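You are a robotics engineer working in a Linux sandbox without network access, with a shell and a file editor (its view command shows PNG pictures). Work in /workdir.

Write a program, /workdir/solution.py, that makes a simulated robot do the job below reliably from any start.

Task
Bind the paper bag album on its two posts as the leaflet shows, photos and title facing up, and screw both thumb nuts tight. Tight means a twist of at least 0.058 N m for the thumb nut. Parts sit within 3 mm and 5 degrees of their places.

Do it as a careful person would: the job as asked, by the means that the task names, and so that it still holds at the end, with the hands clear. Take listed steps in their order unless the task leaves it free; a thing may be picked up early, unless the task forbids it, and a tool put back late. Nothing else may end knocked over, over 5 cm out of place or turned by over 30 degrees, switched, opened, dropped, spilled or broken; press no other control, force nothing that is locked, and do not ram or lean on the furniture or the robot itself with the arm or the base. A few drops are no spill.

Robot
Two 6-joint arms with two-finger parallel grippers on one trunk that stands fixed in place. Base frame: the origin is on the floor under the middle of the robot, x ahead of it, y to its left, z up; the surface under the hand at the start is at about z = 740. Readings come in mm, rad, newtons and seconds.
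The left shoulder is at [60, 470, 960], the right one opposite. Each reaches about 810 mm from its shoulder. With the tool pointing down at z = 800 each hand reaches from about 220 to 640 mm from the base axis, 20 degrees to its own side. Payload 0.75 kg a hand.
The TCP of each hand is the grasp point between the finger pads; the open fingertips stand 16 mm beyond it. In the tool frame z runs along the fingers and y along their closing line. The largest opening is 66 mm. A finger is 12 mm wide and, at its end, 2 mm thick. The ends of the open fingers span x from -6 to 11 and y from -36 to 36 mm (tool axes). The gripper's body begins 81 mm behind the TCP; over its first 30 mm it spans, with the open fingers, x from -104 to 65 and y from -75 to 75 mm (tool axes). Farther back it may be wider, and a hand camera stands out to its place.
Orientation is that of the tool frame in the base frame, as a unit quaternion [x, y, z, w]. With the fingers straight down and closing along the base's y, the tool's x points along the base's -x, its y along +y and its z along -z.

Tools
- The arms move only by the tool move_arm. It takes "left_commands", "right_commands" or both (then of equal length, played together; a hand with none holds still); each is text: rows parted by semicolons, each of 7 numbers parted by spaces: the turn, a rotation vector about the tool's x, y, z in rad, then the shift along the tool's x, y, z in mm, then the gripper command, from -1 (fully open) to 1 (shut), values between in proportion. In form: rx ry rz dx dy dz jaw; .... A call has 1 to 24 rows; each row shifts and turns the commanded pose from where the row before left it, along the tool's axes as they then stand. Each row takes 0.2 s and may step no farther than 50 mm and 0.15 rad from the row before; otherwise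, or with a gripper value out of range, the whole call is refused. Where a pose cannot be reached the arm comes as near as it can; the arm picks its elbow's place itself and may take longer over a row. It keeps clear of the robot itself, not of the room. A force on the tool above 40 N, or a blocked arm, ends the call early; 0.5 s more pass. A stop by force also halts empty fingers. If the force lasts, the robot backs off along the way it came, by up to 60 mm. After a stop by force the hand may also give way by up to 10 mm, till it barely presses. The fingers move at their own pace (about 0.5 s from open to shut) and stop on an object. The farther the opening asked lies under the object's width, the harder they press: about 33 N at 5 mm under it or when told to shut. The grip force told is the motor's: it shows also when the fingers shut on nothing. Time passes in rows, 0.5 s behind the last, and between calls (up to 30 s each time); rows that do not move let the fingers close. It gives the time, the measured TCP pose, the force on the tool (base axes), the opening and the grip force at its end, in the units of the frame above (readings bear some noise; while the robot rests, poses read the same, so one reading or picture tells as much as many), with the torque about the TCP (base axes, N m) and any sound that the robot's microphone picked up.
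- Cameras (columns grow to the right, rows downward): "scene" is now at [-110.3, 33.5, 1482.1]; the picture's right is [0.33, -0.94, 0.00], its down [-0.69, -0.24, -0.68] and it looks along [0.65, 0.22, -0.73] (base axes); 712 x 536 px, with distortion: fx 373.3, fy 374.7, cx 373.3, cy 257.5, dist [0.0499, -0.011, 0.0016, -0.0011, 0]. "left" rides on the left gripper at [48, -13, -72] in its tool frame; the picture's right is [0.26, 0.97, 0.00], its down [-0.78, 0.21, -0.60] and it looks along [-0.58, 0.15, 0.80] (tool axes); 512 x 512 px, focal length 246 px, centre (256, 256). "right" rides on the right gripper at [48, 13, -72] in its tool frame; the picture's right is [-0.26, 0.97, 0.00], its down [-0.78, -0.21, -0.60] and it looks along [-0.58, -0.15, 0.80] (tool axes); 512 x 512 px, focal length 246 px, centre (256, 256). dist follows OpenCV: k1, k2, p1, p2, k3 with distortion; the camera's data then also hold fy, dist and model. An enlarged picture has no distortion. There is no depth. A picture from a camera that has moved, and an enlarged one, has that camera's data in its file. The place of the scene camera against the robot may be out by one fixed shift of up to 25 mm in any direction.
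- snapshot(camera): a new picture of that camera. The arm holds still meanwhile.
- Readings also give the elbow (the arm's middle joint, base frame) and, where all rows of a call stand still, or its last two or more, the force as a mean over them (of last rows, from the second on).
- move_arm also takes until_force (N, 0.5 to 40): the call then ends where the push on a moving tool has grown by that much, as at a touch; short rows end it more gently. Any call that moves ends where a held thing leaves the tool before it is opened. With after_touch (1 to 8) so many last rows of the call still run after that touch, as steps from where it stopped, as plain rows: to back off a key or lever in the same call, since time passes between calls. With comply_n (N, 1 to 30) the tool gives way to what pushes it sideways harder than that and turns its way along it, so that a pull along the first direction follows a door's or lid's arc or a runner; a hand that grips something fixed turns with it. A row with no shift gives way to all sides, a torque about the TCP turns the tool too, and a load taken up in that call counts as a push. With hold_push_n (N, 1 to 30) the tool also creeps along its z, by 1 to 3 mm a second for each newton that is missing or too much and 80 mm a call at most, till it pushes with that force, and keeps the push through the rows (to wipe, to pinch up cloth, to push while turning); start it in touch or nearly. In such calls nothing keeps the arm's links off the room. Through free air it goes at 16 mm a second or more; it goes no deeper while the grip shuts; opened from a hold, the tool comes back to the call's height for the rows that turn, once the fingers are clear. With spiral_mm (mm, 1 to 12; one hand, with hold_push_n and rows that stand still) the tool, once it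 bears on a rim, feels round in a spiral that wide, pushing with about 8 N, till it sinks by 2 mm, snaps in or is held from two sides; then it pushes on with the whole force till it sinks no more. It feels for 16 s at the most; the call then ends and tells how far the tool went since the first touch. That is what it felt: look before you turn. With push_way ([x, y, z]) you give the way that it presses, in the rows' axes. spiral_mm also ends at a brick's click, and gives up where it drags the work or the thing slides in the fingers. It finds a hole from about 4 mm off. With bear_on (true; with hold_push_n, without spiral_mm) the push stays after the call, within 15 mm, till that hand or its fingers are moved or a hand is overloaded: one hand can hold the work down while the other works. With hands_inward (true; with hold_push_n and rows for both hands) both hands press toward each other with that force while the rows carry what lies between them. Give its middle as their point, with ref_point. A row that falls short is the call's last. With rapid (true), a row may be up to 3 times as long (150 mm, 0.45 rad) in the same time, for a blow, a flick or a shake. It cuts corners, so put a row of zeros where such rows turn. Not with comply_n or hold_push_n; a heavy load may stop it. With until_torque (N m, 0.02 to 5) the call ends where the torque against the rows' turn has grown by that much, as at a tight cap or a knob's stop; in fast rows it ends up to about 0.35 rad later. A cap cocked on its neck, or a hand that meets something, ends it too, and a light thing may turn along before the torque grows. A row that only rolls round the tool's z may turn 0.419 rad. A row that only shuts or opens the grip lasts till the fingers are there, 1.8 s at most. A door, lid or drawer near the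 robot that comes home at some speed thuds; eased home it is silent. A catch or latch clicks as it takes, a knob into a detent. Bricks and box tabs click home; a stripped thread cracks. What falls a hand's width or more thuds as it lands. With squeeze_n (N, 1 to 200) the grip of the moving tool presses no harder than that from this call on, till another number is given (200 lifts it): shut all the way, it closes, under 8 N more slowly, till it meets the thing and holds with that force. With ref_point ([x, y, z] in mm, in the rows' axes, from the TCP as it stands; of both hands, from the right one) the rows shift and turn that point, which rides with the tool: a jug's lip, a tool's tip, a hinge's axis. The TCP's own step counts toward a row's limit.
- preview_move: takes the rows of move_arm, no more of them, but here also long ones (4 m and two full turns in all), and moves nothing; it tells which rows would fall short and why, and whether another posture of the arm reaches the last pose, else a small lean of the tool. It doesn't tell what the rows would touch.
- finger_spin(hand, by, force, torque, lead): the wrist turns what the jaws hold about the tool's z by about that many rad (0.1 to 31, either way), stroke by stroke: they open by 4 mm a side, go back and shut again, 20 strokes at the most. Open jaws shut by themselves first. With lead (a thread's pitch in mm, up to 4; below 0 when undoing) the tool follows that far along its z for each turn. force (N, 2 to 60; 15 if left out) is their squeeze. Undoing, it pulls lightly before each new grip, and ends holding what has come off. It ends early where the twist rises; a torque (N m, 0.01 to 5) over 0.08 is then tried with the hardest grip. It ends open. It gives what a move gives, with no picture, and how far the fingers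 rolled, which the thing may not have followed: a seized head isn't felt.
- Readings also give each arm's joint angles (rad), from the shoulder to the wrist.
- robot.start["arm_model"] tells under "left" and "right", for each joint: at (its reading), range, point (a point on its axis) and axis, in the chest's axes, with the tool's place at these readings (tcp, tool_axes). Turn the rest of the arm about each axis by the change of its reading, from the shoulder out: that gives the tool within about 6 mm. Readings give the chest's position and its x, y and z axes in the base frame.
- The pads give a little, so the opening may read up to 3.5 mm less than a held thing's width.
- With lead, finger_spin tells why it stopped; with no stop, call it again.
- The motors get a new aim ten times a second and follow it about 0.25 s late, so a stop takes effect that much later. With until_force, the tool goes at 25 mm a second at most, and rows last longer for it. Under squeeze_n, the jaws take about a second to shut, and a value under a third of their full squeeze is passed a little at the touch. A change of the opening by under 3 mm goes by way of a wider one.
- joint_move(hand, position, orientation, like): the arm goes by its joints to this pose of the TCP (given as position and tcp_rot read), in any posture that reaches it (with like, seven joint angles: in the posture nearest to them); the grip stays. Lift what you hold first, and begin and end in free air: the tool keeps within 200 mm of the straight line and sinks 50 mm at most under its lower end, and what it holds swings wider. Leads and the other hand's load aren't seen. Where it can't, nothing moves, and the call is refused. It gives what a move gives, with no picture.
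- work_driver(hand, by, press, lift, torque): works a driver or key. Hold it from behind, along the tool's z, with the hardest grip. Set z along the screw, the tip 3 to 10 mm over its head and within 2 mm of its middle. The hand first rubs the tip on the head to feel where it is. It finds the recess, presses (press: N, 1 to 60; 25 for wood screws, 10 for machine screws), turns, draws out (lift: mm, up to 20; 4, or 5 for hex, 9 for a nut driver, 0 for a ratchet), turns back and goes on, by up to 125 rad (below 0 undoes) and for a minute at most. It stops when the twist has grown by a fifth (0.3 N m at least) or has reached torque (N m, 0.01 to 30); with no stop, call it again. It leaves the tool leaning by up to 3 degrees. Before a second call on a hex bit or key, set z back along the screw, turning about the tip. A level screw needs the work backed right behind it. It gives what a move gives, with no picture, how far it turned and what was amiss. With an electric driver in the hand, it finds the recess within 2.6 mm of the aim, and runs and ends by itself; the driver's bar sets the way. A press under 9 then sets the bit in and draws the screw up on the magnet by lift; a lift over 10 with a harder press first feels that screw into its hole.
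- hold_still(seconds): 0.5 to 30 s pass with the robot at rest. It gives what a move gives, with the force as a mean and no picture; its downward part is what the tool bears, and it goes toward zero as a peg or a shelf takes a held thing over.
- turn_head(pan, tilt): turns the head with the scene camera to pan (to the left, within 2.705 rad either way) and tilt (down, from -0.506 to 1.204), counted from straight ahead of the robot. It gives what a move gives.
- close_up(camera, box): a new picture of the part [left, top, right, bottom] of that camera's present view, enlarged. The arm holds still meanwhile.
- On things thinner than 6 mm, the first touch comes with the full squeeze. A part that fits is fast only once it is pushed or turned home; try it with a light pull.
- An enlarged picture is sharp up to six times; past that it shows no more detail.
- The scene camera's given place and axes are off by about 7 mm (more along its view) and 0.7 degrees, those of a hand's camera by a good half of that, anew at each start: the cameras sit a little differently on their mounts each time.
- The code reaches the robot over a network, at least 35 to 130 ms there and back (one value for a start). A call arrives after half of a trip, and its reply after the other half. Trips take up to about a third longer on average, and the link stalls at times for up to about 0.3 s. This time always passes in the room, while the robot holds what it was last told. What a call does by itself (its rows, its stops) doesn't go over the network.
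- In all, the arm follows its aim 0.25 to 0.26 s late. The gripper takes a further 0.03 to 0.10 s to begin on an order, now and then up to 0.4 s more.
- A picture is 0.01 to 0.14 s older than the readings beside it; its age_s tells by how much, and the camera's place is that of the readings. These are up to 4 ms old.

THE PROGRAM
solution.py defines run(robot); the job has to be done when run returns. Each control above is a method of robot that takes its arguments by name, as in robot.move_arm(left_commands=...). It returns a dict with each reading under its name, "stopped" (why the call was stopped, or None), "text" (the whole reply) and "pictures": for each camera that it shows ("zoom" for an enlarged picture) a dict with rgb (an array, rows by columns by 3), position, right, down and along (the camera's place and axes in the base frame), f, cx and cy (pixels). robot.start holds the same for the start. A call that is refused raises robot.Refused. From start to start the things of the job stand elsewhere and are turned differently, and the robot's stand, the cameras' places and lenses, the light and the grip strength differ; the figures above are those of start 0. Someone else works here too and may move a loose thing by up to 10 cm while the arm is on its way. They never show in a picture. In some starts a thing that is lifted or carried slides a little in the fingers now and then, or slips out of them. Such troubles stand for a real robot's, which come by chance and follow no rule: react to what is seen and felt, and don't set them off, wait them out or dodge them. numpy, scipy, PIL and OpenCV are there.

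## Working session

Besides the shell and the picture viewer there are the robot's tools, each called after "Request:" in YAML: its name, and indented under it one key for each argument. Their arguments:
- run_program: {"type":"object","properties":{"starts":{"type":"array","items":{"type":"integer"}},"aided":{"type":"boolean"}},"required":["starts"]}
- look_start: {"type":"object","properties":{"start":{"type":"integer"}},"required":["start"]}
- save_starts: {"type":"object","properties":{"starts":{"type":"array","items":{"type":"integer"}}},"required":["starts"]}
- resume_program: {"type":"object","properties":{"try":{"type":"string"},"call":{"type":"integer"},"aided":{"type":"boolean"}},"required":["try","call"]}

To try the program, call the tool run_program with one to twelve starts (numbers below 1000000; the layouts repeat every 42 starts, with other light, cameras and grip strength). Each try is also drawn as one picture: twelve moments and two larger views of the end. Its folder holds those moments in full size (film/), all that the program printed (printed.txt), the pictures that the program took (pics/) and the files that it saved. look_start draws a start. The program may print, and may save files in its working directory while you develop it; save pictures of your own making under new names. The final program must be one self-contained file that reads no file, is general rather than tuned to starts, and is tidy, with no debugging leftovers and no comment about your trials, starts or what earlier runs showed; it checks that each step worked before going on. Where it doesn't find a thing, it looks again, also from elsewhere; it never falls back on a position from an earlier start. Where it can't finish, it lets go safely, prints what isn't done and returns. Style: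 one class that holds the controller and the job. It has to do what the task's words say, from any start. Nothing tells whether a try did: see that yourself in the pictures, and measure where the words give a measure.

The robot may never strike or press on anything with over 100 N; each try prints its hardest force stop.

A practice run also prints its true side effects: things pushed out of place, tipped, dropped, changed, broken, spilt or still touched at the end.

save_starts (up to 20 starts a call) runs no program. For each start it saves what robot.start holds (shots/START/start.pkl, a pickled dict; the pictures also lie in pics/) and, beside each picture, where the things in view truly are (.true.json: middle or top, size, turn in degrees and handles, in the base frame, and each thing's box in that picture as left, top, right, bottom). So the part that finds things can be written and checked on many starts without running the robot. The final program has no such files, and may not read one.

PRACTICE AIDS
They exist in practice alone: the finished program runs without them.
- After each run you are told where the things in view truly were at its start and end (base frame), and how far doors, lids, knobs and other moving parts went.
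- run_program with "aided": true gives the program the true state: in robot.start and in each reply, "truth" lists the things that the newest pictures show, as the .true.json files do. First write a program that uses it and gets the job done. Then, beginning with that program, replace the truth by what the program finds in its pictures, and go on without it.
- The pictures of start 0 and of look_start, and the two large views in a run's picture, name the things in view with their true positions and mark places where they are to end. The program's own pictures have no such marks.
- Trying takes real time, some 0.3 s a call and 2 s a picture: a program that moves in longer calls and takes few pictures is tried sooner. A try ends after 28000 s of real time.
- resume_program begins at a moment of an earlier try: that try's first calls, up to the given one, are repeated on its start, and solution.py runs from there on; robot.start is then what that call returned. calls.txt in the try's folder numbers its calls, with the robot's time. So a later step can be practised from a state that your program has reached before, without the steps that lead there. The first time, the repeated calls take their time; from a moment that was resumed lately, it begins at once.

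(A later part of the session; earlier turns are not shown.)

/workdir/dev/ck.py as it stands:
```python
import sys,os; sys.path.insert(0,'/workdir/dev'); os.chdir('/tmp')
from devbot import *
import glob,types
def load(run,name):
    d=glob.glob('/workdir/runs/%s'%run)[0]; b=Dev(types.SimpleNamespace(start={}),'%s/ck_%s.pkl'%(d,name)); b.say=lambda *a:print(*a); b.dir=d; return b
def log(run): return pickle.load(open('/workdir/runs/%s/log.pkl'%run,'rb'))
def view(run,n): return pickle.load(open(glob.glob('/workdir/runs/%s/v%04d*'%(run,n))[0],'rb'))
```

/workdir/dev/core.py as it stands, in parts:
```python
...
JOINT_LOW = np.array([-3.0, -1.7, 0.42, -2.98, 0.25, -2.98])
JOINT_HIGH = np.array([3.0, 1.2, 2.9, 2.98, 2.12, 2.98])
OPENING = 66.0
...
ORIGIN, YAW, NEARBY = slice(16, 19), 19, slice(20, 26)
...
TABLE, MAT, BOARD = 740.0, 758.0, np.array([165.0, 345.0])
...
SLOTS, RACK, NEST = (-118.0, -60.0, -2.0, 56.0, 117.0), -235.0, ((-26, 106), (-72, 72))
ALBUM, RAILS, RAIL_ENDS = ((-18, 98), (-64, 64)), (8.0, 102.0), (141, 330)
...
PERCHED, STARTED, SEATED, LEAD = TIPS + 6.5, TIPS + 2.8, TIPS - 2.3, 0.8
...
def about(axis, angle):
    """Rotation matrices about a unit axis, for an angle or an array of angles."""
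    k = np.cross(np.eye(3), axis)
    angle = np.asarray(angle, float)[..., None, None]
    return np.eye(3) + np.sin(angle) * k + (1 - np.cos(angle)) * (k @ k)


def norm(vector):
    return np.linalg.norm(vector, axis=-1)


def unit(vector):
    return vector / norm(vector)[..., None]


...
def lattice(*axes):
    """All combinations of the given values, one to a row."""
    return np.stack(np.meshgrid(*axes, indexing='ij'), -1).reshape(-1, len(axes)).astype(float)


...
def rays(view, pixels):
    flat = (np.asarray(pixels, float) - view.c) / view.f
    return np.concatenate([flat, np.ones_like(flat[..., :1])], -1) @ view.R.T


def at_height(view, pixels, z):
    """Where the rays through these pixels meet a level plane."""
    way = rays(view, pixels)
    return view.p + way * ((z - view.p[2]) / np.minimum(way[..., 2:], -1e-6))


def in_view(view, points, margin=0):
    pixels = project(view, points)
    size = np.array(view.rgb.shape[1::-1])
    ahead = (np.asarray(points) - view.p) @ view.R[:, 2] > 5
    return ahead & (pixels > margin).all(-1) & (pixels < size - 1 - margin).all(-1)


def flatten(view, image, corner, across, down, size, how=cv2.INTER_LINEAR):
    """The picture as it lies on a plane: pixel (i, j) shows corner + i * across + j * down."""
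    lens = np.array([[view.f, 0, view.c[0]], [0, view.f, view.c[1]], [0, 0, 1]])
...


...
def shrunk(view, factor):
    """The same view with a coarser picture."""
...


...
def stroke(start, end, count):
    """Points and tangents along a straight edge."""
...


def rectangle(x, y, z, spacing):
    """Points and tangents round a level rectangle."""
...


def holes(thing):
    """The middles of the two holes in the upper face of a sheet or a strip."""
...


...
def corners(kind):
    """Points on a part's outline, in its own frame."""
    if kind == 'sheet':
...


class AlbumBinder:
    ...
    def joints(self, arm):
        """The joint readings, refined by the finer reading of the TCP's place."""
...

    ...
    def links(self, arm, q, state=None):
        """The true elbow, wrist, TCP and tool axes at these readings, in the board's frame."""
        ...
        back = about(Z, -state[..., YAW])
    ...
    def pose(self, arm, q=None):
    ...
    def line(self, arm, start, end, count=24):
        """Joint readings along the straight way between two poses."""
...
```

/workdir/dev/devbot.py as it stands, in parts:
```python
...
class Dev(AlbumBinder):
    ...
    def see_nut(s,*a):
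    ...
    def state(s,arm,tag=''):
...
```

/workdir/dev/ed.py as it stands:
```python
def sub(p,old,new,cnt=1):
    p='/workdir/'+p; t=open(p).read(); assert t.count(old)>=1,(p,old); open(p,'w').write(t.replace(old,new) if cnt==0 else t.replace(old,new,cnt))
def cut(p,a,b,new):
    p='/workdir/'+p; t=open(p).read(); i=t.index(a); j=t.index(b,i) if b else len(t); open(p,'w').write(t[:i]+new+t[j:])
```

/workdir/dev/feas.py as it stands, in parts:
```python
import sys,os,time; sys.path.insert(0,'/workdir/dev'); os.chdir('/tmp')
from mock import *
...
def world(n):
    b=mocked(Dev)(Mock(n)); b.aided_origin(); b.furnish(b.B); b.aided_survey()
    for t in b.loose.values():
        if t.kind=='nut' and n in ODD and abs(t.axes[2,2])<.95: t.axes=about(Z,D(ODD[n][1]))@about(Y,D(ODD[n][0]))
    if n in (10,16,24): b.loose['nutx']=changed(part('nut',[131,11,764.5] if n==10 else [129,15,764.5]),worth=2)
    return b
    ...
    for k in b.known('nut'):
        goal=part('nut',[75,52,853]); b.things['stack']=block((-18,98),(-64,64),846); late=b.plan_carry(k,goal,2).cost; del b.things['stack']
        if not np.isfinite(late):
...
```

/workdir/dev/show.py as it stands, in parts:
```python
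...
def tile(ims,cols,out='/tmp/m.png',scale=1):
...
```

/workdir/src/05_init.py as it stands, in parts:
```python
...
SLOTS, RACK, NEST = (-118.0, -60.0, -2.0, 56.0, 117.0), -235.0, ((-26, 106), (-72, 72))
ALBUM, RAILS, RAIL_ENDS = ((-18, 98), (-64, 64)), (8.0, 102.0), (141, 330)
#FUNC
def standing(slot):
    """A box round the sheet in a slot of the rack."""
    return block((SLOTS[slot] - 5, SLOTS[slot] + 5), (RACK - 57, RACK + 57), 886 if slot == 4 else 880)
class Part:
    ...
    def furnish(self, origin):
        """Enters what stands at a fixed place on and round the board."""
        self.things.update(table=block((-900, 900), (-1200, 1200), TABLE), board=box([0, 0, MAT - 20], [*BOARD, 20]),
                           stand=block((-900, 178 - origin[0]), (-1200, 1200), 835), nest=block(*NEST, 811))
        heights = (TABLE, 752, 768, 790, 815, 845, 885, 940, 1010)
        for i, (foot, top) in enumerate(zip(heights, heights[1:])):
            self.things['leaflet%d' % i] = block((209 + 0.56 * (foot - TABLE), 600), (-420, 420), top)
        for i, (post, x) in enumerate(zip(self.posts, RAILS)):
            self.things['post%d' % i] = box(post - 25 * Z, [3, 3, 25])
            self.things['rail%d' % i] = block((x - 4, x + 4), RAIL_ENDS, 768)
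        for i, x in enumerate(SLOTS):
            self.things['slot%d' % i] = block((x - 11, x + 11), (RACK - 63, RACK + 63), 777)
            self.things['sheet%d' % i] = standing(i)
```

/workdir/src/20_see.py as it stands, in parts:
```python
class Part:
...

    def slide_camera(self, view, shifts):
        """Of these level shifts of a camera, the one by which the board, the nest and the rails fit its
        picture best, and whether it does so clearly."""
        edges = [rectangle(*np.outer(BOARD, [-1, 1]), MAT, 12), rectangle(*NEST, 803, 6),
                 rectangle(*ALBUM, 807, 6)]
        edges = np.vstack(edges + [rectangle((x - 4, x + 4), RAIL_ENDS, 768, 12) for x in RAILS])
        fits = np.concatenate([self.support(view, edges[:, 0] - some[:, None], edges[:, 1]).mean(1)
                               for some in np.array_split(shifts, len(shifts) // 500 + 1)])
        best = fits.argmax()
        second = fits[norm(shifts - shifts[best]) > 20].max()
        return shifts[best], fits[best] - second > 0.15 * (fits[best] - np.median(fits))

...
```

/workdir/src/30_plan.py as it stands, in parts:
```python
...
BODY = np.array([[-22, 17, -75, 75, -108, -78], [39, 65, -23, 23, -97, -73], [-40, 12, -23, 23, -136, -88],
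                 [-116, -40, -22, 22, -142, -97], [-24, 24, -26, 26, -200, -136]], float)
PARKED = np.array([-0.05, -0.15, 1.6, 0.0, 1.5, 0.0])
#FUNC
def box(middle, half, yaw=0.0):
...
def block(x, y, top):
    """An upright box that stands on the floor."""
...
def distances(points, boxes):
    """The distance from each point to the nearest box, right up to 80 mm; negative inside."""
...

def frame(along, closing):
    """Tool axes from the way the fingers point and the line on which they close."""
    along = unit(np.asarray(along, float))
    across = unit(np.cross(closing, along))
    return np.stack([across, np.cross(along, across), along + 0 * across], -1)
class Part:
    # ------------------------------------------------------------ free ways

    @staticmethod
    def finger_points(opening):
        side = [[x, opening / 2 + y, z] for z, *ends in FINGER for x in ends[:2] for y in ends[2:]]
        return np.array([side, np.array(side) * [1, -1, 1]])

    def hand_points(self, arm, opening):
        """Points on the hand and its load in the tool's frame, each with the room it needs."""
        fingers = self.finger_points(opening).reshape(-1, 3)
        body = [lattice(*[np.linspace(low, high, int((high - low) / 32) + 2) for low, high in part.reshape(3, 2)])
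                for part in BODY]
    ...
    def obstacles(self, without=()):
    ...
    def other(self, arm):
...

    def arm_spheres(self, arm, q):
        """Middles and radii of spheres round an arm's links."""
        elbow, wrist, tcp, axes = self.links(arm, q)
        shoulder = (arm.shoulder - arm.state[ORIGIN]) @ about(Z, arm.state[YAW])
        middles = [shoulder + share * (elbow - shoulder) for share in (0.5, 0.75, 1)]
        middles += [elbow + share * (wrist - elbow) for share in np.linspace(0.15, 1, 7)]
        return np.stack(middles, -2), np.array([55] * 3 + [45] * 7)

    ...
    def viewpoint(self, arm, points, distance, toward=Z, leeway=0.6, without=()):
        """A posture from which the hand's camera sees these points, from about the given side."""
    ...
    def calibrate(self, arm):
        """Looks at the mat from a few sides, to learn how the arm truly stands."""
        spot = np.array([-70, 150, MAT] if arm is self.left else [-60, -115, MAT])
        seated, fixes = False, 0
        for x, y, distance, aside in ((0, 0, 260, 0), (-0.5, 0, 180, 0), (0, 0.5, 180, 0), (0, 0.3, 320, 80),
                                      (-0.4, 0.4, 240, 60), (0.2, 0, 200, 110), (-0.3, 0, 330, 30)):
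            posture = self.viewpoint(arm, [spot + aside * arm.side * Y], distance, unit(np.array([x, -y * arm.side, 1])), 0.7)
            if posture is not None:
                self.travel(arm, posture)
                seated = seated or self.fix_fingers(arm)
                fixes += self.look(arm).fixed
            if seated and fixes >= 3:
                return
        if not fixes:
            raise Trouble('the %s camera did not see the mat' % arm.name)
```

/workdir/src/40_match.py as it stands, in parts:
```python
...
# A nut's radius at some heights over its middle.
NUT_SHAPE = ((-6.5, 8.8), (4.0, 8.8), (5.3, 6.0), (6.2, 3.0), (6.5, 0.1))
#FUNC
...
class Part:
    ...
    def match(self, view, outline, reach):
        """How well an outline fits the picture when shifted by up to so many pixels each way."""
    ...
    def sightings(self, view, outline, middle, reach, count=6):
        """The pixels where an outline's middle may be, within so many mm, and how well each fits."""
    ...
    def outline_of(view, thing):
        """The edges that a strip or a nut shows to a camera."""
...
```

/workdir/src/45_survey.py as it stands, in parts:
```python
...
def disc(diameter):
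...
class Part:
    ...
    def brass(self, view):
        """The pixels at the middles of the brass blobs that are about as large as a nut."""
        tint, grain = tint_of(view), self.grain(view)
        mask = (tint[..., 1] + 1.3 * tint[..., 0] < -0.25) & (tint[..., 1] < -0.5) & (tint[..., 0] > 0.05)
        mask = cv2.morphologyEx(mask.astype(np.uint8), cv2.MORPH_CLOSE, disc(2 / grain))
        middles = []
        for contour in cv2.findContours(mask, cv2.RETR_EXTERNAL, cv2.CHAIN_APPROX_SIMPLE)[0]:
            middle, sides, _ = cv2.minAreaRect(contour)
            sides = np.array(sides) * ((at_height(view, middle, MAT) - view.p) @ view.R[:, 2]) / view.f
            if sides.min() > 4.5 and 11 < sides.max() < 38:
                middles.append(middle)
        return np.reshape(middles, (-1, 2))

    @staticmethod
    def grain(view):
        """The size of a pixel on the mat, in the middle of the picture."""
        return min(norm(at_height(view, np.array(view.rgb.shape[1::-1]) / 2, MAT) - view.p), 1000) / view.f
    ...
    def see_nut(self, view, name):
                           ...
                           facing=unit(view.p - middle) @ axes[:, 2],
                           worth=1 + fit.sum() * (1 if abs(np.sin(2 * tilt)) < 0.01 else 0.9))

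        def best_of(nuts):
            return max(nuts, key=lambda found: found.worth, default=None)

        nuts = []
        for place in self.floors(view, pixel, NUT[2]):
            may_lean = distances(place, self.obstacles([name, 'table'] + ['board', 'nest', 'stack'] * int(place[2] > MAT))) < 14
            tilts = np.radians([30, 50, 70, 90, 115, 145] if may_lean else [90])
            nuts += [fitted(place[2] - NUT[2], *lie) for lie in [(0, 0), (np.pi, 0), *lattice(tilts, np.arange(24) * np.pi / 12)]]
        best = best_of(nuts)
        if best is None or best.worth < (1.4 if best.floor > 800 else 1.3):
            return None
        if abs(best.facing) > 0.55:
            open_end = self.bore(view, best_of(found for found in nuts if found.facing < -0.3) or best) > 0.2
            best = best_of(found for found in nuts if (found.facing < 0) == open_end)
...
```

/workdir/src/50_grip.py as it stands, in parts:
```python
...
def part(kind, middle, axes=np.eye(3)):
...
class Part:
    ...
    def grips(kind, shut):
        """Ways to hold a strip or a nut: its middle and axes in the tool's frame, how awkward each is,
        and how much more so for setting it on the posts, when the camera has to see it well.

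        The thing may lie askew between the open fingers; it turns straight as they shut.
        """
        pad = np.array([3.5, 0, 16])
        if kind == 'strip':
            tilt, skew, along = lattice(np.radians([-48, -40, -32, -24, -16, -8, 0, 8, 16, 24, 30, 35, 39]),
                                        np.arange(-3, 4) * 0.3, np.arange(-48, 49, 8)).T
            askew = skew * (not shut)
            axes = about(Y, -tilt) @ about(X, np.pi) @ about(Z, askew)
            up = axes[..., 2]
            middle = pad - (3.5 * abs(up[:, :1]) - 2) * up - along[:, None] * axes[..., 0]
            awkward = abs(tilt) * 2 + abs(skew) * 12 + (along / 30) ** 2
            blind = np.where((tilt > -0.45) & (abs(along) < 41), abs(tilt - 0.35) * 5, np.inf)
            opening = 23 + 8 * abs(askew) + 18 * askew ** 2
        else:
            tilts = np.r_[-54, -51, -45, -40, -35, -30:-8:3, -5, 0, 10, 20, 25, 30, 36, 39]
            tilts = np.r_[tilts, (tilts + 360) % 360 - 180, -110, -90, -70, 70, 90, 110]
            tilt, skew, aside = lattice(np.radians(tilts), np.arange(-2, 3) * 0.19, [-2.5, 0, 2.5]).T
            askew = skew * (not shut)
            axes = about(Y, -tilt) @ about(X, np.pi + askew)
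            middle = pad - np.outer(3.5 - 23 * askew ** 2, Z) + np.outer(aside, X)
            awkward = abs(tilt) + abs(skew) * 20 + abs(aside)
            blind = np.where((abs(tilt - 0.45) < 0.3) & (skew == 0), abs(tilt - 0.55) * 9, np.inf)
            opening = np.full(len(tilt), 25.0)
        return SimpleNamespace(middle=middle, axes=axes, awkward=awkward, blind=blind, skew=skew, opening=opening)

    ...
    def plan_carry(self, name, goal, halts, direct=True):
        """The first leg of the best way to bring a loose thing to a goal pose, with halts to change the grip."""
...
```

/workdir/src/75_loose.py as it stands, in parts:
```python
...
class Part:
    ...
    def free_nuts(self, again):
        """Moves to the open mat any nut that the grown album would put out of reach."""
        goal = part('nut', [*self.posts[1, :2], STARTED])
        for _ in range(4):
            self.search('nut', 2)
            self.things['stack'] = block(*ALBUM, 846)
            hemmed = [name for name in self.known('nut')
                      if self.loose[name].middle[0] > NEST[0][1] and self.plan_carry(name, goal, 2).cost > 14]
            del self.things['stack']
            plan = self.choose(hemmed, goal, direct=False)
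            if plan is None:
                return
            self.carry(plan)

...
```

View /tmp/m.png

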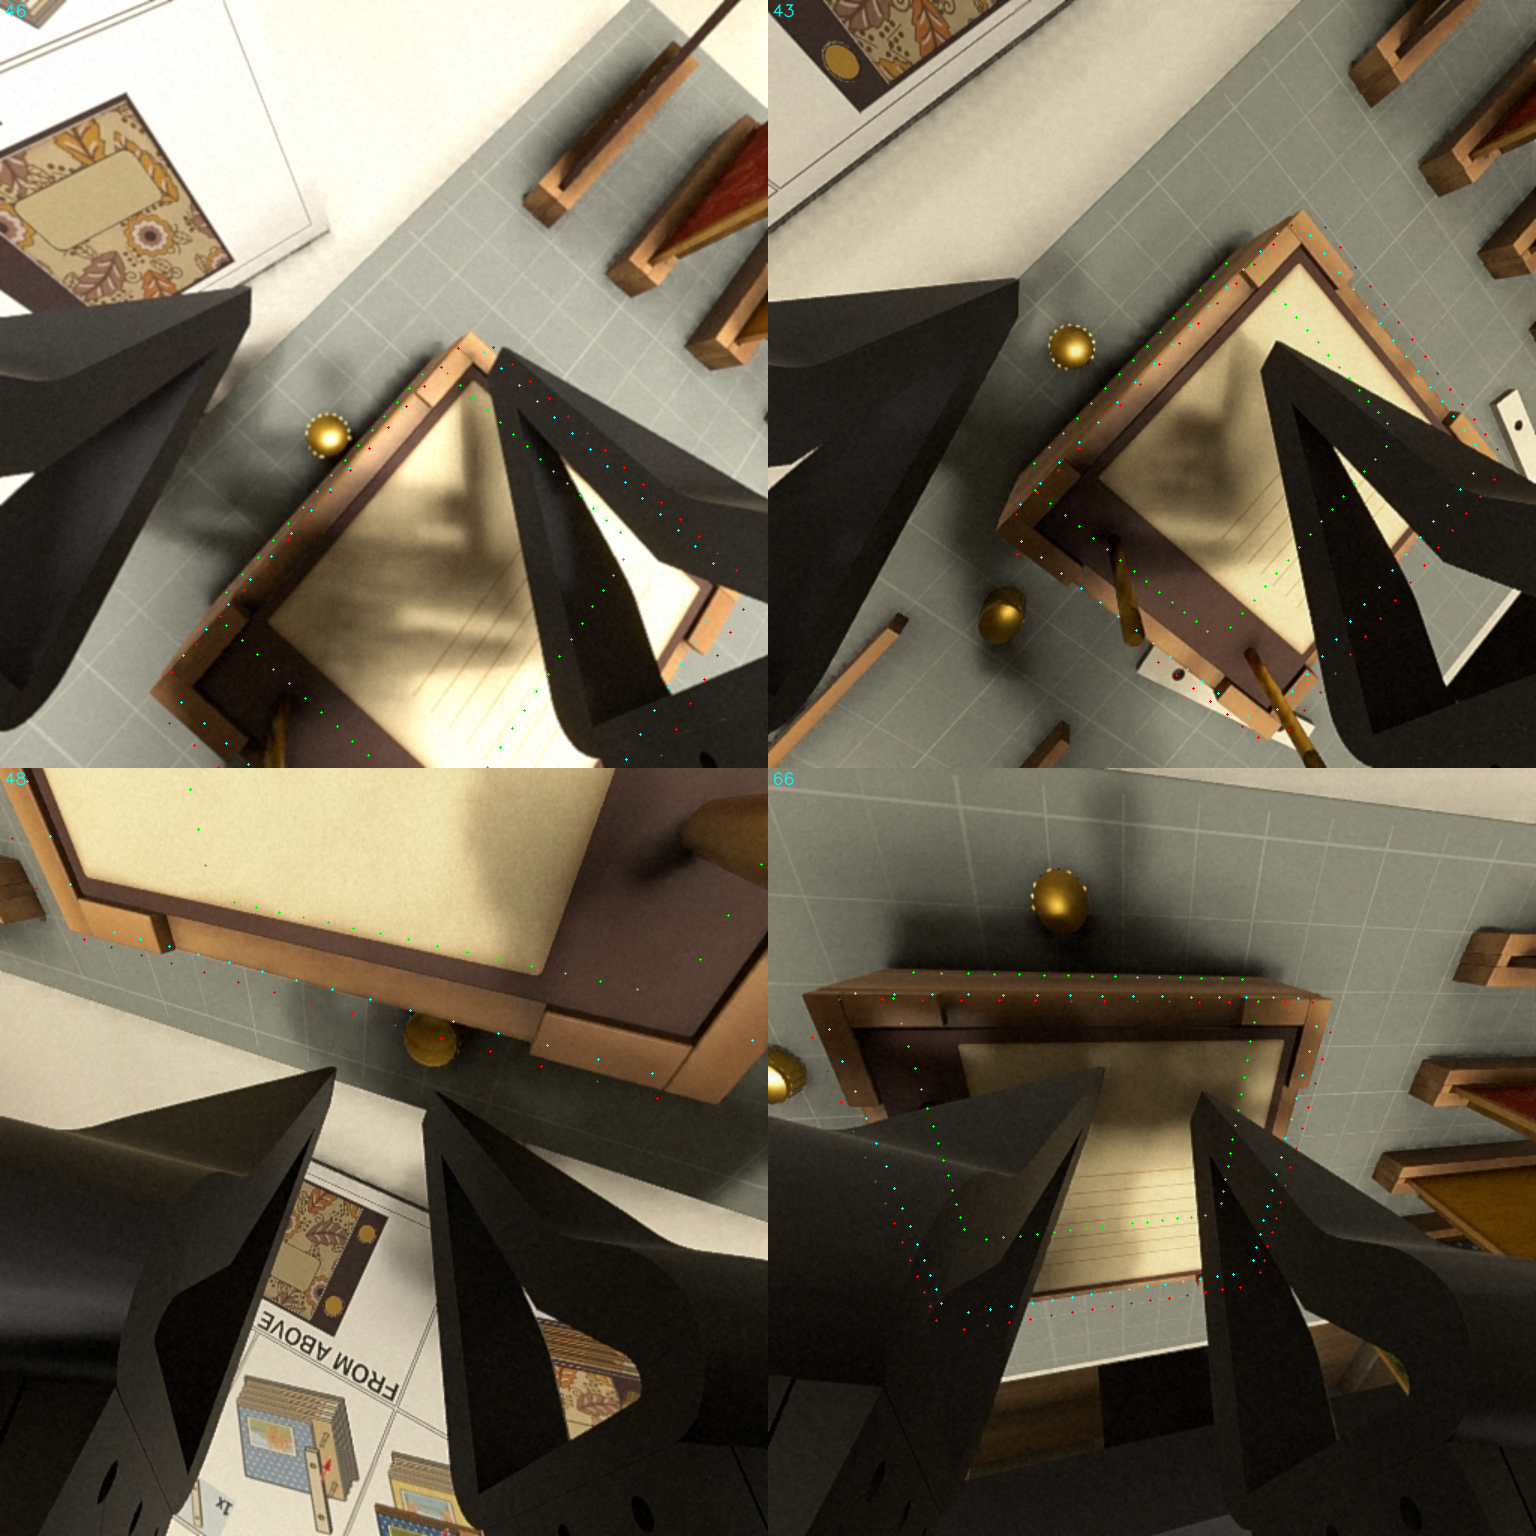

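```bash
cd /workdir
cp -r src /tmp/src_033
cat > /tmp/e1.py <<'E'
import sys; sys.path.insert(0,'/workdir/dev')
from ed import *
sub('src/30_plan.py','''def frame(along, closing):''','''def rim(thing):
    """Points along the upper edges of a box and down its corners."""
    x, y, z, half_x, half_y, half_z, _ = thing
    points = lattice(*[np.linspace(-half, half, int(half / 7) + 2) for half in (half_x, half_y)], -18 * np.arange(5))
    sides = (abs(points[:, :2]) > [half_x - 1, half_y - 1]).sum(1)
    return points[sides + (points[:, 2] == 0) > 1] + [x, y, z + half_z]


def boxes_of(ranges):
    ranges = np.reshape(ranges, (-1, 3, 2))
    return np.c_[ranges.mean(2), np.ptp(ranges, axis=2) / 2, np.zeros(len(ranges))]


def frame(along, closing):''')
cut('src/30_plan.py','    def arm_spheres','    @staticmethod\n    def between','''    def shoulder(self, arm):
        return (arm.shoulder - arm.state[ORIGIN]) @ about(Z, arm.state[YAW])

    def arm_spheres(self, arm, q):
        """Middles and radii of spheres round an arm's links."""
        elbow, wrist, _, _ = self.links(arm, q)
        middles = [elbow + share * (self.shoulder(arm) - elbow) for share in (0.5, 0.25, 0)]
        middles += [elbow + share * (wrist - elbow) for share in np.linspace(0.15, 1, 7)]
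        return np.stack(middles, -2), np.array([55] * 3 + [45] * 7)

    def room_to_mate(self, mate, q, points):
        """How far these points are from the other arm, its hand and its load."""
        middles, radii = self.arm_spheres(mate, q)
        room = distances(points, np.c_[middles, np.outer(radii, [0.8] * 3), 0 * radii])
        tcp, axes = self.pose(mate, q)
        points = (points - tcp) @ axes
        if mate.held is not None:
            load = box([0, -50, 0], [50, 58, 0]) if mate.held.kind == 'sheet' else box([0, 0, 0], [55, 0, 0])
            room = np.minimum(room, distances((points - mate.held.middle) @ mate.held.axes, load))
        return np.minimum(room, distances(points, boxes_of([*BODY, [-30, 28, -62, 62, -80, -30], [-18, 16, -55, 55, -30, 16]])))

    def clearance(self, arm, q, opening=None, without=(), mate_at=None):
        """The room that the arm has to spare at each of these postures; very low beyond its joints' ends."""
        q, mate = np.atleast_2d(q), self.other(arm)
        spare = np.full(len(q), -1e3)
        valid = ((q > JOINT_LOW) & (q < JOINT_HIGH)).all(1)
        if not valid.any():
            return spare
        opening = (1 - arm.jaw) * OPENING / 2 if opening is None else opening
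        hand, room = self.hand_points(arm, opening)
        tcp, axes = self.pose(arm, q[valid])
        hand = tcp[:, None] + hand @ axes.transpose(0, 2, 1)
        middles, radii = self.arm_spheres(arm, q[valid])
        points, room = np.concatenate([hand, middles], 1), np.r_[room, radii]
        mounts = [box(self.shoulder(each) * [1, 1, 0], half) for each in self.arms for half in MOUNT]
        free = [distances(points, self.obstacles(without)) - room, distances(hand, mounts) - 10,
                self.room_to_mate(mate, self.joints(mate) if mate_at is None else mate_at, points) - room - 20]
        if arm.held is not None:
            free += [norm(hand - middles[:, i, None]) - 60 for i in range(3)]
        rims = np.vstack([np.zeros(3)] + [rim(thing) for name, thing in self.things.items()
                                          if name not in without and thing[3:5].max() < 80 and thing[2] + thing[5] > 800])
        rims = rims[((rims > hand.min((0, 1)) - 30) & (rims < hand.max((0, 1)) + 30)).all(1)]
        roots = [[-24, 20, *np.sort([side * (opening / 2 + 4), side * (opening / 2 + 27)]), -76, -40] for side in (-1, 1)]
        free.append(distances((rims - tcp[:, None]) @ axes, boxes_of([*BODY, *roots])) - 3 * self.caution)
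        spare[valid] = np.hstack(free).min(1)
        return spare

''')
sub('src/30_plan.py','''PARKED = ''','''# Half sizes of the boxes, from the floor up, round the mount of an arm.
MOUNT = ((100, 100, 900), (62, 62, 1005))
PARKED = ''')
sub('src/05_init.py',"nest=block(*NEST, 811))","nest=block(*NEST, 803),\n                           stack=block(*ALBUM, self.top), **{name: block((-27, 107), y, 811) for name, y in BRACKETS.items()})")
sub('src/05_init.py',"#FUNC\ndef standing","BRACKETS = {'left brackets': (40, 74), 'right brackets': (-74, -40)}\n#FUNC\ndef standing")
sub('src/45_survey.py',"['board', 'nest', 'stack'] * int","['board', 'nest', 'stack', *BRACKETS] * int")
sub('src/75_loose.py',"""            self.things['stack'] = block(*ALBUM, 846)
""","""            stack, self.things['stack'] = self.things['stack'], block(*ALBUM, 846)
""")
sub('src/75_loose.py',"            del self.things['stack']\n","            self.things['stack'] = stack\n")
# holes in view
sub('src/50_grip.py',"    @staticmethod\n    def grips(kind, shut):","    def grips(self, kind, shut):")
sub('src/50_grip.py',"""            blind = np.where((tilt > -0.45) & (abs(along) < 41), abs(tilt - 0.35) * 5, np.inf)
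""","""            seen = np.all([in_view(arm.camera, holes(part(kind, middle, axes)), 22) for arm in self.arms], (0, 2))
            blind = np.where(seen & (abs(along) < 41), abs(tilt - 0.35) * 5, np.inf)
""")
sub('dev/feas.py',"late=b.plan_carry(k,goal,2).cost; del b.things['stack']","late=b.plan_carry(k,goal,2).cost; b.things['stack']=block((-18,98),(-64,64),807)")
sub('dev/feas.py',"[131,11,764.5] if n==10 else [129,15,764.5]","[131,11,764.5] if n==10 else [129,15,764.5] if n==16 else [119,-12,764.5]")
E
python3 /tmp/e1.py; head -5 src/05_init.py; python3 dev/build.py; cat dev/build.py | head -40; python3 - <<'E'
import sys; sys.path.insert(0,'/workdir/dev')
from feas import *
b=world(0); g=b.grips('strip',True)
tilt, skew, along = lattice(np.radians([-48, -40, -32, -24, -16, -8, 0, 8, 16, 24, 30, 35, 39]),np.arange(-3, 4) * 0.3, np.arange(-48, 49, 8)).T
for t in np.unique(tilt): print(round(np.degrees(t)),along[(tilt==t)&(skew==0)&np.isfinite(g.blind)])
E
```

```text
# What is fixed on the board: the rack's slots, the nest's outline and the two rails.
SLOTS, RACK, NEST = (-118.0, -60.0, -2.0, 56.0, 117.0), -235.0, ((-26, 106), (-72, 72))
ALBUM, RAILS, RAIL_ENDS = ((-18, 98), (-64, 64)), (8.0, 102.0), (141, 330)
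BRACKETS = {'left brackets': (40, 74), 'right brackets': (-74, -40)}
#FUNC
"""Joins /workdir/src into one file with one class."""
import glob,sys,re
def build():
    fs=sorted(glob.glob('/workdir/src/[0-9]*.py')); head=open(fs[0]).read(); body=[]; const=[]; func=[]; tail=''
    for f in fs[1:]:
        t=open(f).read(); pre,b=t.split('class Part:\n',1)
        if '#TAIL\n' in b: b,tail=b.split('#TAIL\n')
        c,_,fn=pre.partition('#FUNC\n')
        if c.strip(): const.append(c.strip('\n'))
        if fn.strip(): func.append(fn.strip('\n'))
        body.append(b.strip('\n'))
    head=head.replace('#CONST\n',''.join('\n'+c+'\n' for c in const)).replace('#FUNC\n',''.join('\n\n'+c+'\n' for c in func))
    return head+'\n\nclass AlbumBinder:\n    """Drives both arms and does the job with them."""\n\n'+'\n\n'.join(body)+'\n'+('\n\n'+tail.lstrip('\n') if tail else '')
if __name__=='__main__': open(sys.argv[1] if len(sys.argv)>1 else '/workdir/dev/core.py','w').write(build())
-48 [-40. -32. -24. -16.  -8.   0.   8.  16.  24.  32.  40.]
-40 [-32. -24. -16.  -8.   0.   8.  16.  24.  32.  40.]
-32 [-24. -16.  -8.   0.   8.  16.  24.  32.  40.]
-24 [-24. -16.  -8.   0.   8.  16.  24.  32.  40.]
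-16 [-24. -16.  -8.   0.   8.  16.  24.  32.  40.]
-8 [-16.  -8.   0.   8.  16.  24.  32.  40.]
0 [-16.  -8.   0.   8.  16.  24.  32.  40.]
8 [-24. -16.  -8.   0.   8.  16.  24.  32.  40.]
16 [-24. -16.  -8.   0.   8.  16.  24.  32.  40.]
24 [-24. -16.  -8.   0.   8.  16.  24.  32.  40.]
30 [-32. -24. -16.  -8.   0.   8.  16.  24.  32.  40.]
35 [-40. -32. -24. -16.  -8.   0.   8.  16.  24.  32.  40.]
39 [-40. -32. -24. -16.  -8.   0.   8.  16.  24.  32.  40.]
```

```bash
cd /workdir; python3 - <<'E'
import sys; sys.path.insert(0,'/workdir/dev')
from ed import *
sub('src/50_grip.py',"np.where(seen & (abs(along) < 41)","np.where(seen & (tilt > -0.45) & (abs(along) < 41)")
E
python3 dev/build.py; (python3 dev/feas.py $(seq 0 20) > /tmp/f1.txt 2>&1 &  python3 dev/feas.py $(seq 21 41) > /tmp/f2.txt 2>&1; wait); cat /tmp/f1.txt /tmp/f2.txt
```

```text
Still running in the background as job /tmp/bash_jobs.1000/2b6ffb87b66e (pid 7512).
```

```bash
cd /workdir; cat > /tmp/e2.py <<'E'
import sys; sys.path.insert(0,'/workdir/dev')
from ed import *
# squares
cut('src/20_see.py','    def slide_camera','        fits = np.concatenate','''    def slide_camera(self, view, shifts):
        """Of these level shifts of a camera, the one by which the board and what is fixed on it fit its
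        picture best, and whether it does so clearly."""
        edges = [rectangle(*np.outer(BOARD, [-1, 1]), MAT, 12), rectangle(*NEST, 803, 6), rectangle(*ALBUM, 807, 6)]
        edges += [rectangle((x - 4, x + 4), RAIL_ENDS, 768, 12) for x in RAILS]
        for x in SLOTS:
            edges.append(rectangle((x - 11, x + 11), (RACK - 63, RACK + 63), 777, 8))
            edges += [stroke([side, RACK + 55, 880], end, 8) for side in (x - 3, x + 3)
                      for end in ([side, RACK - 55, 880], [side, RACK + 55, 785])]
        edges = np.vstack(edges)
''')
sub('src/20_see.py','second > 0.15 *','second > 0.2 *')
sub('src/30_plan.py',"""            posture = self.viewpoint(arm, [spot + aside * arm.side * Y], distance, unit(np.array([x, -y * arm.side, 1])), 0.7)
""","""            posture = self.viewpoint(arm, [spot + aside * arm.side * Y], distance if fixes else max(distance, 260),
                                     unit(np.array([x, -y * arm.side, 1])), 0.7)
""")
# glare
cut('src/45_survey.py','        mask = cv2.morphologyEx(mask.astype(np.uint8), cv2.MORPH_CLOSE','    @staticmethod\n    def grain','''        middles = []
        for blobs in (mask, mask | (view.rgb[..., 1] > 235)):
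            blobs = cv2.morphologyEx(blobs.astype(np.uint8), cv2.MORPH_CLOSE, disc(2 / grain))
            for contour in cv2.findContours(blobs, cv2.RETR_EXTERNAL, cv2.CHAIN_APPROX_NONE)[0]:
                middle, sides, _ = cv2.minAreaRect(contour)
                sides = np.array(sides) * ((at_height(view, middle, MAT) - view.p) @ view.R[:, 2]) / view.f
                if sides.min() > 4.5 and 11 < sides.max() < 38 and mask[contour[:, 0, 1], contour[:, 0, 0]].mean() > 0.15:
                    middles.append(middle)
        return np.reshape(middles, (-1, 2))

''')
sub('src/45_survey.py','brass blobs that are about as large as a nut."""','brass blobs that are about as large as a nut, glare and all."""')
E
python3 /tmp/e2.py; python3 dev/build.py /tmp/core_new.py; cat /tmp/f1.txt /tmp/f2.txt; nproc; uptime
```

```text
0 [465 180] sL1/16 sL1/16 sL1/16 sL1/16 nL1/30 nL10/-40* nL1/30 47s
1 [465 180] sL1/16 sL1/16 sL1/16 sL1/8 nL1/30 nL1/30 38s
2 [415 130] sL1/16 sL1/16 sL1/16 sL2/8 nL1/30 nL1/30 39s
3 [465 180] EARLY nL33/153k0.4*!-0.6[199 -42 746]-160 sL1/16 sL1/16 sL1/16 sL1/16 nL1/30 nL11/126* nL1/36 61s
4 [465 -20] sL2/24 sL2/24 sL2/24 sR7/35 nL1/30 nR1/30 28s
5 [515 -20] sL3/35 sL3/30 sL6/24 sR13/16* sL3/35 nL2/39 nL6/25 13s
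6 [515  30] sL1/24 sL2/24 sL3/24 sR15/-32k0.3* sL1/24 nL1/30 nL1/30 22s
7 [465 130] sL1/16 sL1/16 sL1/16 sL1/16 nL1/30 nL4/10 42s
8 [465  80] sL1/16 sL1/16 sL2/8 sL3/16 nL1/30 nR8/20* nL1/30 48s
9 [515  30] sL1/24 sL1/24 sL1/24 sL1/24 nL3/30 nR8/-24* nL1/30 25s
10 [415 130] sL1/16 sL1/16 sL1/16 sL2/16 nL1/30 nL15/0* nL1/30 53s
11 [465 180] sL1/16 sL1/16 sL1/16 sL1/16 nL1/30 nL1/30 46s
12 [465 180] sL1/16 sL1/16 sL1/16 sL2/0 nL1/30 nL10/10 47s
13 [465  30] sL1/16 sL1/16 sL2/16 sL2/8 nL1/30 nL1/30 30s
14 [465 -70] sR2/30 sL4/39 sL5/39 sR13/-8* sR2/30 nR1/30 nL5/25 26s
15 [465  80] sL1/16 sL1/16 sL1/16 sL1/16 nL1/30 nR8/-15* nL1/30 49s
21 [515  80] sL1/16 sL1/16 sL1/16 sL1/16 nL1/30 nL1/30 19s
22 [515  30] sL1/24 sL6/24k0.3 sL6/-16 sR16/-48k0.3*[  88 -126  760]-11 sL1/24 nL1/30 nL9/-70* nL1/30 29s
23 [465  30] sL1/16 sL1/16 sL1/16 sL1/16 nL1/30 nL1/30 32s
24 [465  80] EARLY nL99/-54k0.4!-0.6[119 -12 764]0 sL1/16 sL1/16 sL1/16 sL1/16 nL1/30 nL99/-54k0.4!-0.6[119 -12 764]0 45s
25 [465  30] sL1/16 sL1/16 sL1/16 sL1/16 nL1/36 nR2/36 19s
26 [465  80] sL1/16 sL1/16 sL1/16 sL1/16 nL1/30 nL1/30 25s
27 [465  80] sL1/16 sL1/16 sL1/16 sL99/-48k0.9!-0.6[ 145 -100  760]81 nL1/30 nL1/30 35s
28 [465  80] sL1/16 sL1/16 sL5/16k0.3 sL6/24k0.3 nL1/30 nL1/30 30s
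29 [465  80] sL1/16 sL1/16 sL1/16 sL8/8 nL1/30 nL1/30 35s
30 [465 -20] sL2/24 sL2/24 sL3/16 sL4/24 nL1/30 nL1/30 25s
31 [465 130] sL1/16 sL1/16 sL1/16 sL1/16 nL1/30 nL1/30 41s
32 [515 -20] sL3/35 sL3/35 sL3/35 sL11/39k0.6 nL2/39 nL1/30 22s
33 [515 -20] sL3/35 sL5/39 sL6/24 sL11/39k0.6 nL2/39 nR2/36 23s
34 [465 -20] sL2/24 sL2/24 sL2/24 sL2/24 nL1/30 nL1/36 22s
35 [465  30] sL1/16 sL1/16 sL1/16 sL4/-8 nL1/30 nL1/30 27s
36 [465  80] sL1/16 sL1/16 sL1/16 sR11/24* sL1/16 nL1/30 nL1/30 33s
37 [415  80] sL1/16 sL1/16 sL1/16 sL1/16 nL1/30 nL2/25 40s
38 [415  80] sL1/16 sL1/16 sL1/16 sL2/8 nL1/30 nL1/30 53s
39 [465  80] sL1/16 sL1/16 sL1/16 sL1/16 nL1/30 nL1/30 41s
40 [515 -70] sL9/39 sL10/39 sR11/39k0.3 sL12/39 nR12/126* nR3/39 nL5/39 35s
2
 02:47:52 up  8:04,  0 users,  load average: 2.03, 1.83, 1.07
```

```bash
cd /workdir; cat > /tmp/t6.py <<'E'
import sys; sys.path.insert(0,'/workdir/dev')
from ck import *
from show import *
ims=[]
for run,n,p,a in (('033_start82',985,[-128.99,-31.4,766.3],[-1,0,0]),('033_start82',845,[-94.24,-113.11,766.3],[-.74,.67,0]),('033_start64',393,[-133.68,230.11,766.3],[-.71,-.71,0]),('033_start64',873,[-129.26,149.07,766.3],[-.67,-.74,0])):
    v=view(run,n); p=np.array(p); a=unit(np.array(a,float)); s=unit(np.cross(a,v.p-p)); print(unit(v.p-p)@a)
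    im=flatten(v,v.rgb,p-13*s+10*a,s/30,-a/30,(780,600))
    for z in range(-9,10): cv2.line(im,(0,300-30*z),(780,300-30*z),(0,255,255) if z%5==0 else (0,90,255),1)
    for x in range(-12,13,3): cv2.line(im,(390+30*x,0),(390+30*x,600),(0,90,255),1)
    ims.append(im)
tile(ims,2,scale=1)
E
python3 /tmp/t6.py
```

```text
-0.021703172335689705
-0.00027744715385269556
-0.014644247133434317
-0.022242298999541853
```

View /tmp/m.png

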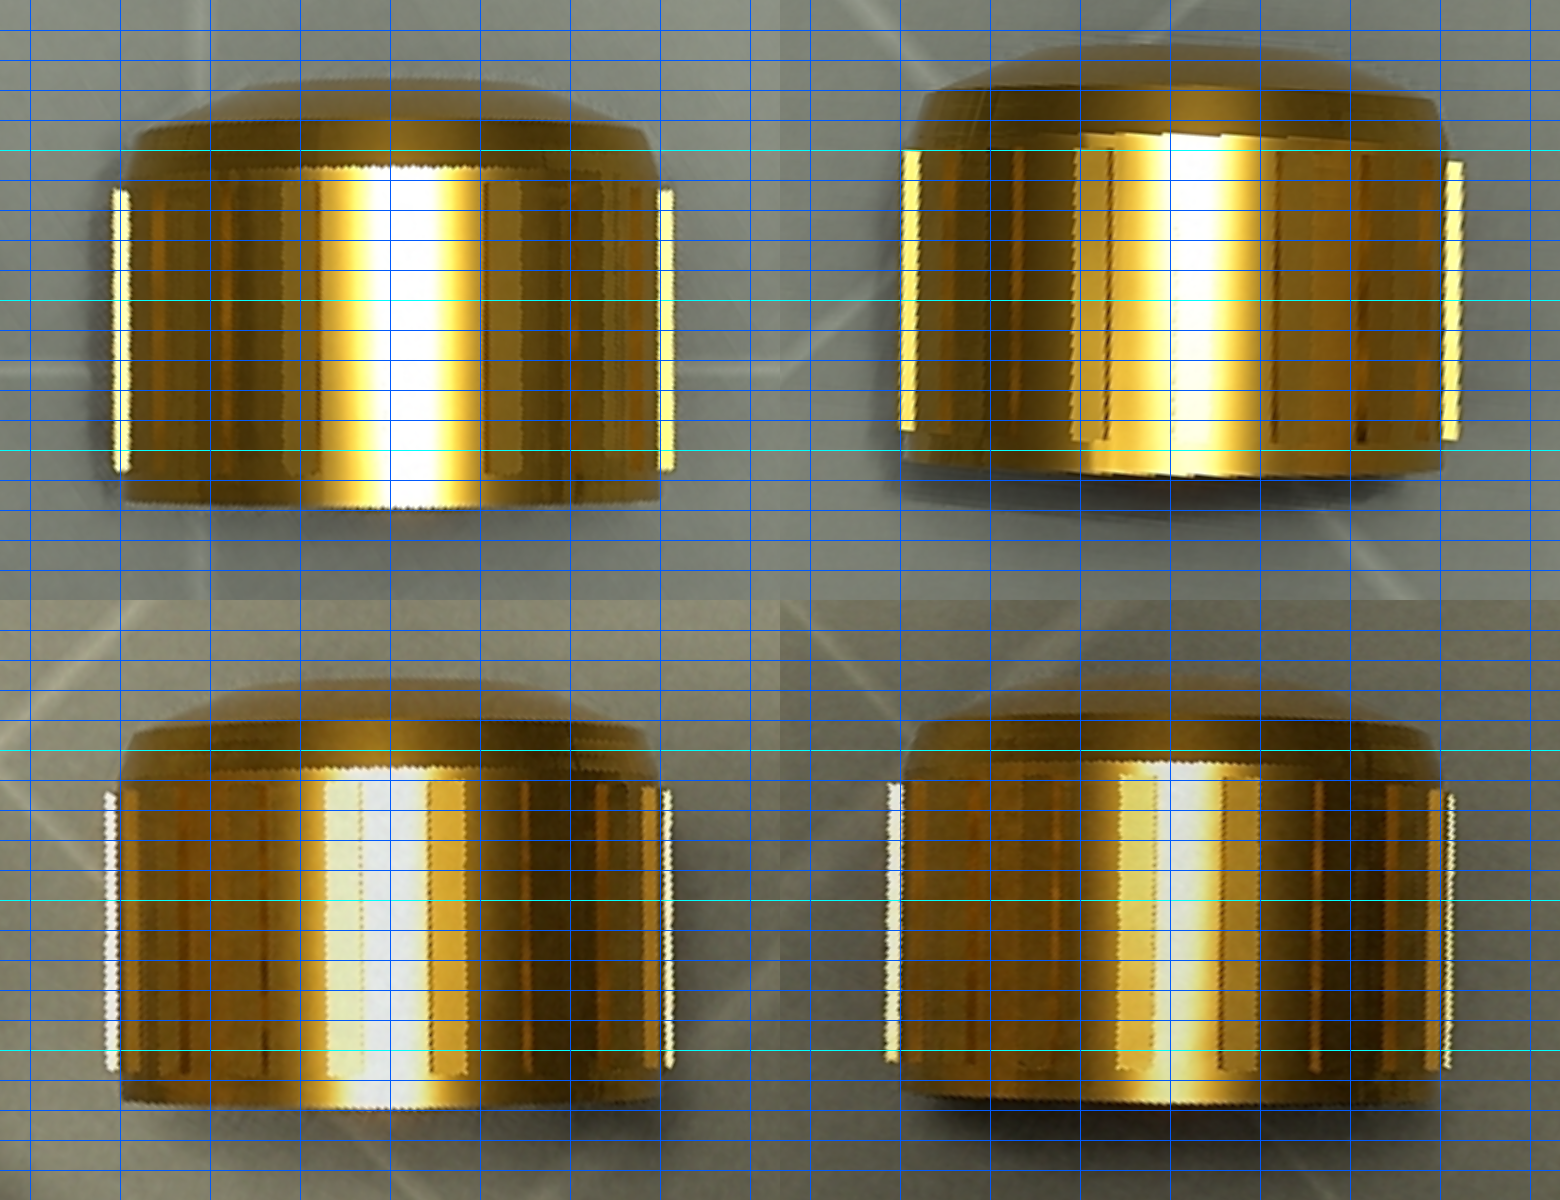

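```bash
cd /workdir; cat /tmp/f1.txt | tail -5; tail -1 /tmp/f2.txt; python3 - <<'E'
import sys; sys.path.insert(0,'/workdir/dev')
from ed import *
sub('src/40_match.py',"NUT_SHAPE = ((-6.5, 8.8), (4.0, 8.8), (5.3, 6.0), (6.2, 3.0), (6.5, 0.1))","NUT_SHAPE = ((-6.5, 9.0), (4.3, 9.0), (5.8, 8.5), (7.3, 4.5), (7.5, 0.1))")
E
python3 dev/build.py; cat > /tmp/t7.py <<'E'
import sys; sys.path.insert(0,'/workdir/dev')
from ck import *
import re
for s in (82,64,58,59,47,51,75,66,69,45,42,62):
    run='033_start%d'%s; b=load(run,'prepare'); b.say=lambda *a:0; L=log(run); T={}; tr=None
    for n,c,k,r,st in L:
        tr=r.get('truth') or tr; T[n]=tr
    out=[]
    for l in open('/workdir/runs/%s/out.txt'%run):
        m=re.match(r'(\d+)\s+see_nut',l)
        if m:
            n=int(m[1]); v=view(run,n); v.edges=None
            nuts=[(np.array(t['centre'])-b.B,t) for t in T[n] if 'nut' in t['name']]
            c=at_height(v,np.array([256,256]),765)
            p,t=min(nuts,key=lambda x:norm((x[0]-c)[:2]),default=(c+99,None))
            real=norm((p-c)[:2])<25
            b.loose={'x':part('nut',p if real else c)}; x=b.see_nut(v,'x')
            out.append('%d:%s>%s'%(n,t['tilt'] if real else 'no',x and '%s w%.2f e%.1f'%(x.axes[:,2].round(1),x.worth,norm((x.middle-p)[:2]))))
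        m=re.match(r'(\d+)\s+nut height (\S+)',l)
        if m:
            n=int(m[1]); v=view(run,n); v.edges=None; v=shrunk(v,2)
            c=at_height(v,np.array([128,128]),850); i=int(c[0]>40)
            nuts=[t['foot_top_z'][0]+6.5 for t in T[n] if 'nut' in t['name'] and norm(np.array(t['centre'])-b.B-b.posts[i])<15]
            nut=part('nut',[*b.posts[i,:2],SEATED+2]); pixels,fit=b.sightings(v,b.outline_of(v,nut),nut.middle,6,1)
            way=rays(v,pixels[0]); mid=v.p+way*((nut.middle-v.p)[:2]@way[:2])/(way[:2]@way[:2])
            out.append('H%d:%s>%.1f f%.2f (was %s) sl%.2f'%(n,nuts,mid[2],fit[0],m[2][:5],unit(way)[2]))
    print(s,'; '.join(out))
E
python3 /tmp/t7.py
```

```text
12 [465 180] sL1/16 sL1/16 sL1/16 sL2/0 nL1/30 nL10/10 47s
13 [465  30] sL1/16 sL1/16 sL2/16 sL2/8 nL1/30 nL1/30 30s
14 [465 -70] sR2/30 sL4/39 sL5/39 sR13/-8* sR2/30 nR1/30 nL5/25 26s
15 [465  80] sL1/16 sL1/16 sL1/16 sL1/16 nL1/30 nR8/-15* nL1/30 49s
16 [465  80] EARLY nL20/-24k0.4*!-0.6[129  15 764]0 sL1/16 sL1/16 sL1/16 sL1/16 nL1/30 nL1/30 47s
41 [465 -20] sL2/24 sL2/24 sL2/24 sL6/24k0.3 nL1/30 nL1/30 30s
82 41:180>[ 0.  0. -1.] w1.54 e0.4; 45:0>[0. 0. 1.] w1.38 e0.5; H573:[847.5]>848.5 f0.51 (was 849.2) sl-0.85; 600:90>[ 0.7 -0.7  0. ] w1.61 e2.1; 626:180>[ 0.  0. -1.] w1.53 e0.9; 649:90>[ 0.7 -0.7  0. ] w1.62 e1.1; 671:180>None; 691:no>None; 702:180>None; 707:180>None; 710:no>None; 713:no>None; 716:no>None; H722:[]>852.0 f0.17 (was None) sl-0.87; 730:180>None; 744:180>None; 761:no>None; 766:no>None; 769:no>None; 772:no>None; 775:0>None; 778:no>None; H783:[]>853.1 f0.13 (was None) sl-0.86; 790:180>None; 813:180>None; 818:180>[ 0.  0. -1.] w1.56 e1.0; 845:90>[-0.7  0.7  0. ] w1.62 e1.1; H950:[]>856.1 f0.16 (was None) sl-0.91; 958:90>[1. 0. 0.] w1.42 e0.9; 985:90>[-1.  0.  0.]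 w1.60 e0.7
64 38:0>[0. 0. 1.] w1.46 e0.7; 41:90>[ 0.1 -1.   0. ] w1.59 e1.5; H363:[]>855.0 f0.15 (was None) sl-0.75; 370:90>[-0.7  0.7  0. ] w1.45 e1.1; 393:90>[-0.7 -0.7  0. ] w1.53 e0.5; H718:[847.5]>847.2 f0.43 (was 847.9) sl-0.74; 743:90>[0.7 0.7 0. ] w1.52 e1.9; H843:[]>843.1 f0.16 (was None) sl-0.78; 850:180>[ 0.  0. -1.] w1.56 e0.9; 873:90>[0.7 0.7 0. ] w1.58 e1.7; H1024:[848.5]>846.6 f0.47 (was 849.6) sl-0.79; H1055:[848.5]>846.7 f0.41 (was 849.4) sl-0.79; H1073:[848.5]>846.0 f0.43 (was 848.6) sl-0.80
58 39:0>[0. 0. 1.] w1.41 e0.1; 44:0>[0. 0. 1.] w1.39 e3.1; 67:0>[0. 0. 1.] w1.32 e1.1; 92:0>[0. 0. 1.] w1.41 e0.3; 116:0>[0. 0. 1.] w1.39 e0.5; 138:0>[0. 0. 1.] w1.40 e1.4; 164:0>[0. 0. 1.] w1.39 e0.8; H662:[847.5]>846.5 f0.42 (was 847.9) sl-0.77; H875:[847.5]>848.3 f0.38 (was 850.1) sl-0.77
59 37:0>[0. 0. 1.] w1.41 e1.1; 41:0>[0. 0. 1.] w1.49 e1.0; 65:0>[0. 0. 1.] w1.42 e0.5; H597:[847.5]>847.7 f0.37 (was 848.7) sl-0.81; H837:[847.5]>846.5 f0.41 (was 847.8) sl-0.82
47 42:0>[0. 0. 1.] w1.42 e1.2; 45:38>[0.1 0.5 0.9] w1.57 e1.1; H823:[847.5]>846.9 f0.41 (was 847.4) sl-0.79; H828:[847.5]>846.0 f0.45 (was 846.9) sl-0.77; H1088:[847.5]>847.7 f0.44 (was 848.6) sl-0.77; H1099:[]>842.2 f0.13 (was None) sl-0.78; 1106:0>[0. 0. 1.] w1.52 e1.2; H1151:[852.5]>852.9 f0.44 (was 849.3) sl-0.77
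51 43:0>[0. 0. 1.] w1.46 e2.2; 48:no>[0. 0. 1.] w1.44 e1.4; H498:[847.5]>847.0 f0.43 (was 848.8) sl-0.76; 522:0>[0. 0. 1.] w1.43 e1.4; H753:[847.5]>847.3 f0.42 (was 849.5) sl-0.77
75 40:0>[0. 0. 1.] w1.47 e0.7; 44:0>[0. 0. 1.] w1.44 e1.0; H584:[847.5]>847.5 f0.41 (was 849.0) sl-0.76; H824:[847.5]>847.4 f0.43 (was 848.5) sl-0.76
66 42:0>[0. 0. 1.] w1.44 e0.5; 47:0>[0. 0. 1.] w1.37 e1.5; H527:[847.5]>847.2 f0.40 (was 849.0) sl-0.78; H532:[]>844.2 f0.15 (was None) sl-0.75; H538:[]>841.5 f0.16 (was None) sl-0.78; H544:[]>843.3 f0.17 (was None) sl-0.78; H549:[]>841.1 f0.15 (was None) sl-0.77
69 40:0>[0. 0. 1.] w1.38 e0.7; 43:0>[0. 0. 1.] w1.43 e0.4
45 38:180>[ 0.  0. -1.] w1.51 e0.5; 41:0>[0. 0. 1.] w1.44 e2.1
42 39:0>[0. 0. 1.] w1.41 e0.6; 42:0>[0. 0. 1.] w1.42 e0.3
62 39:0>[0. 0. 1.] w1.39 e0.7; 43:0>[0. 0. 1.] w1.44 e1.4
```

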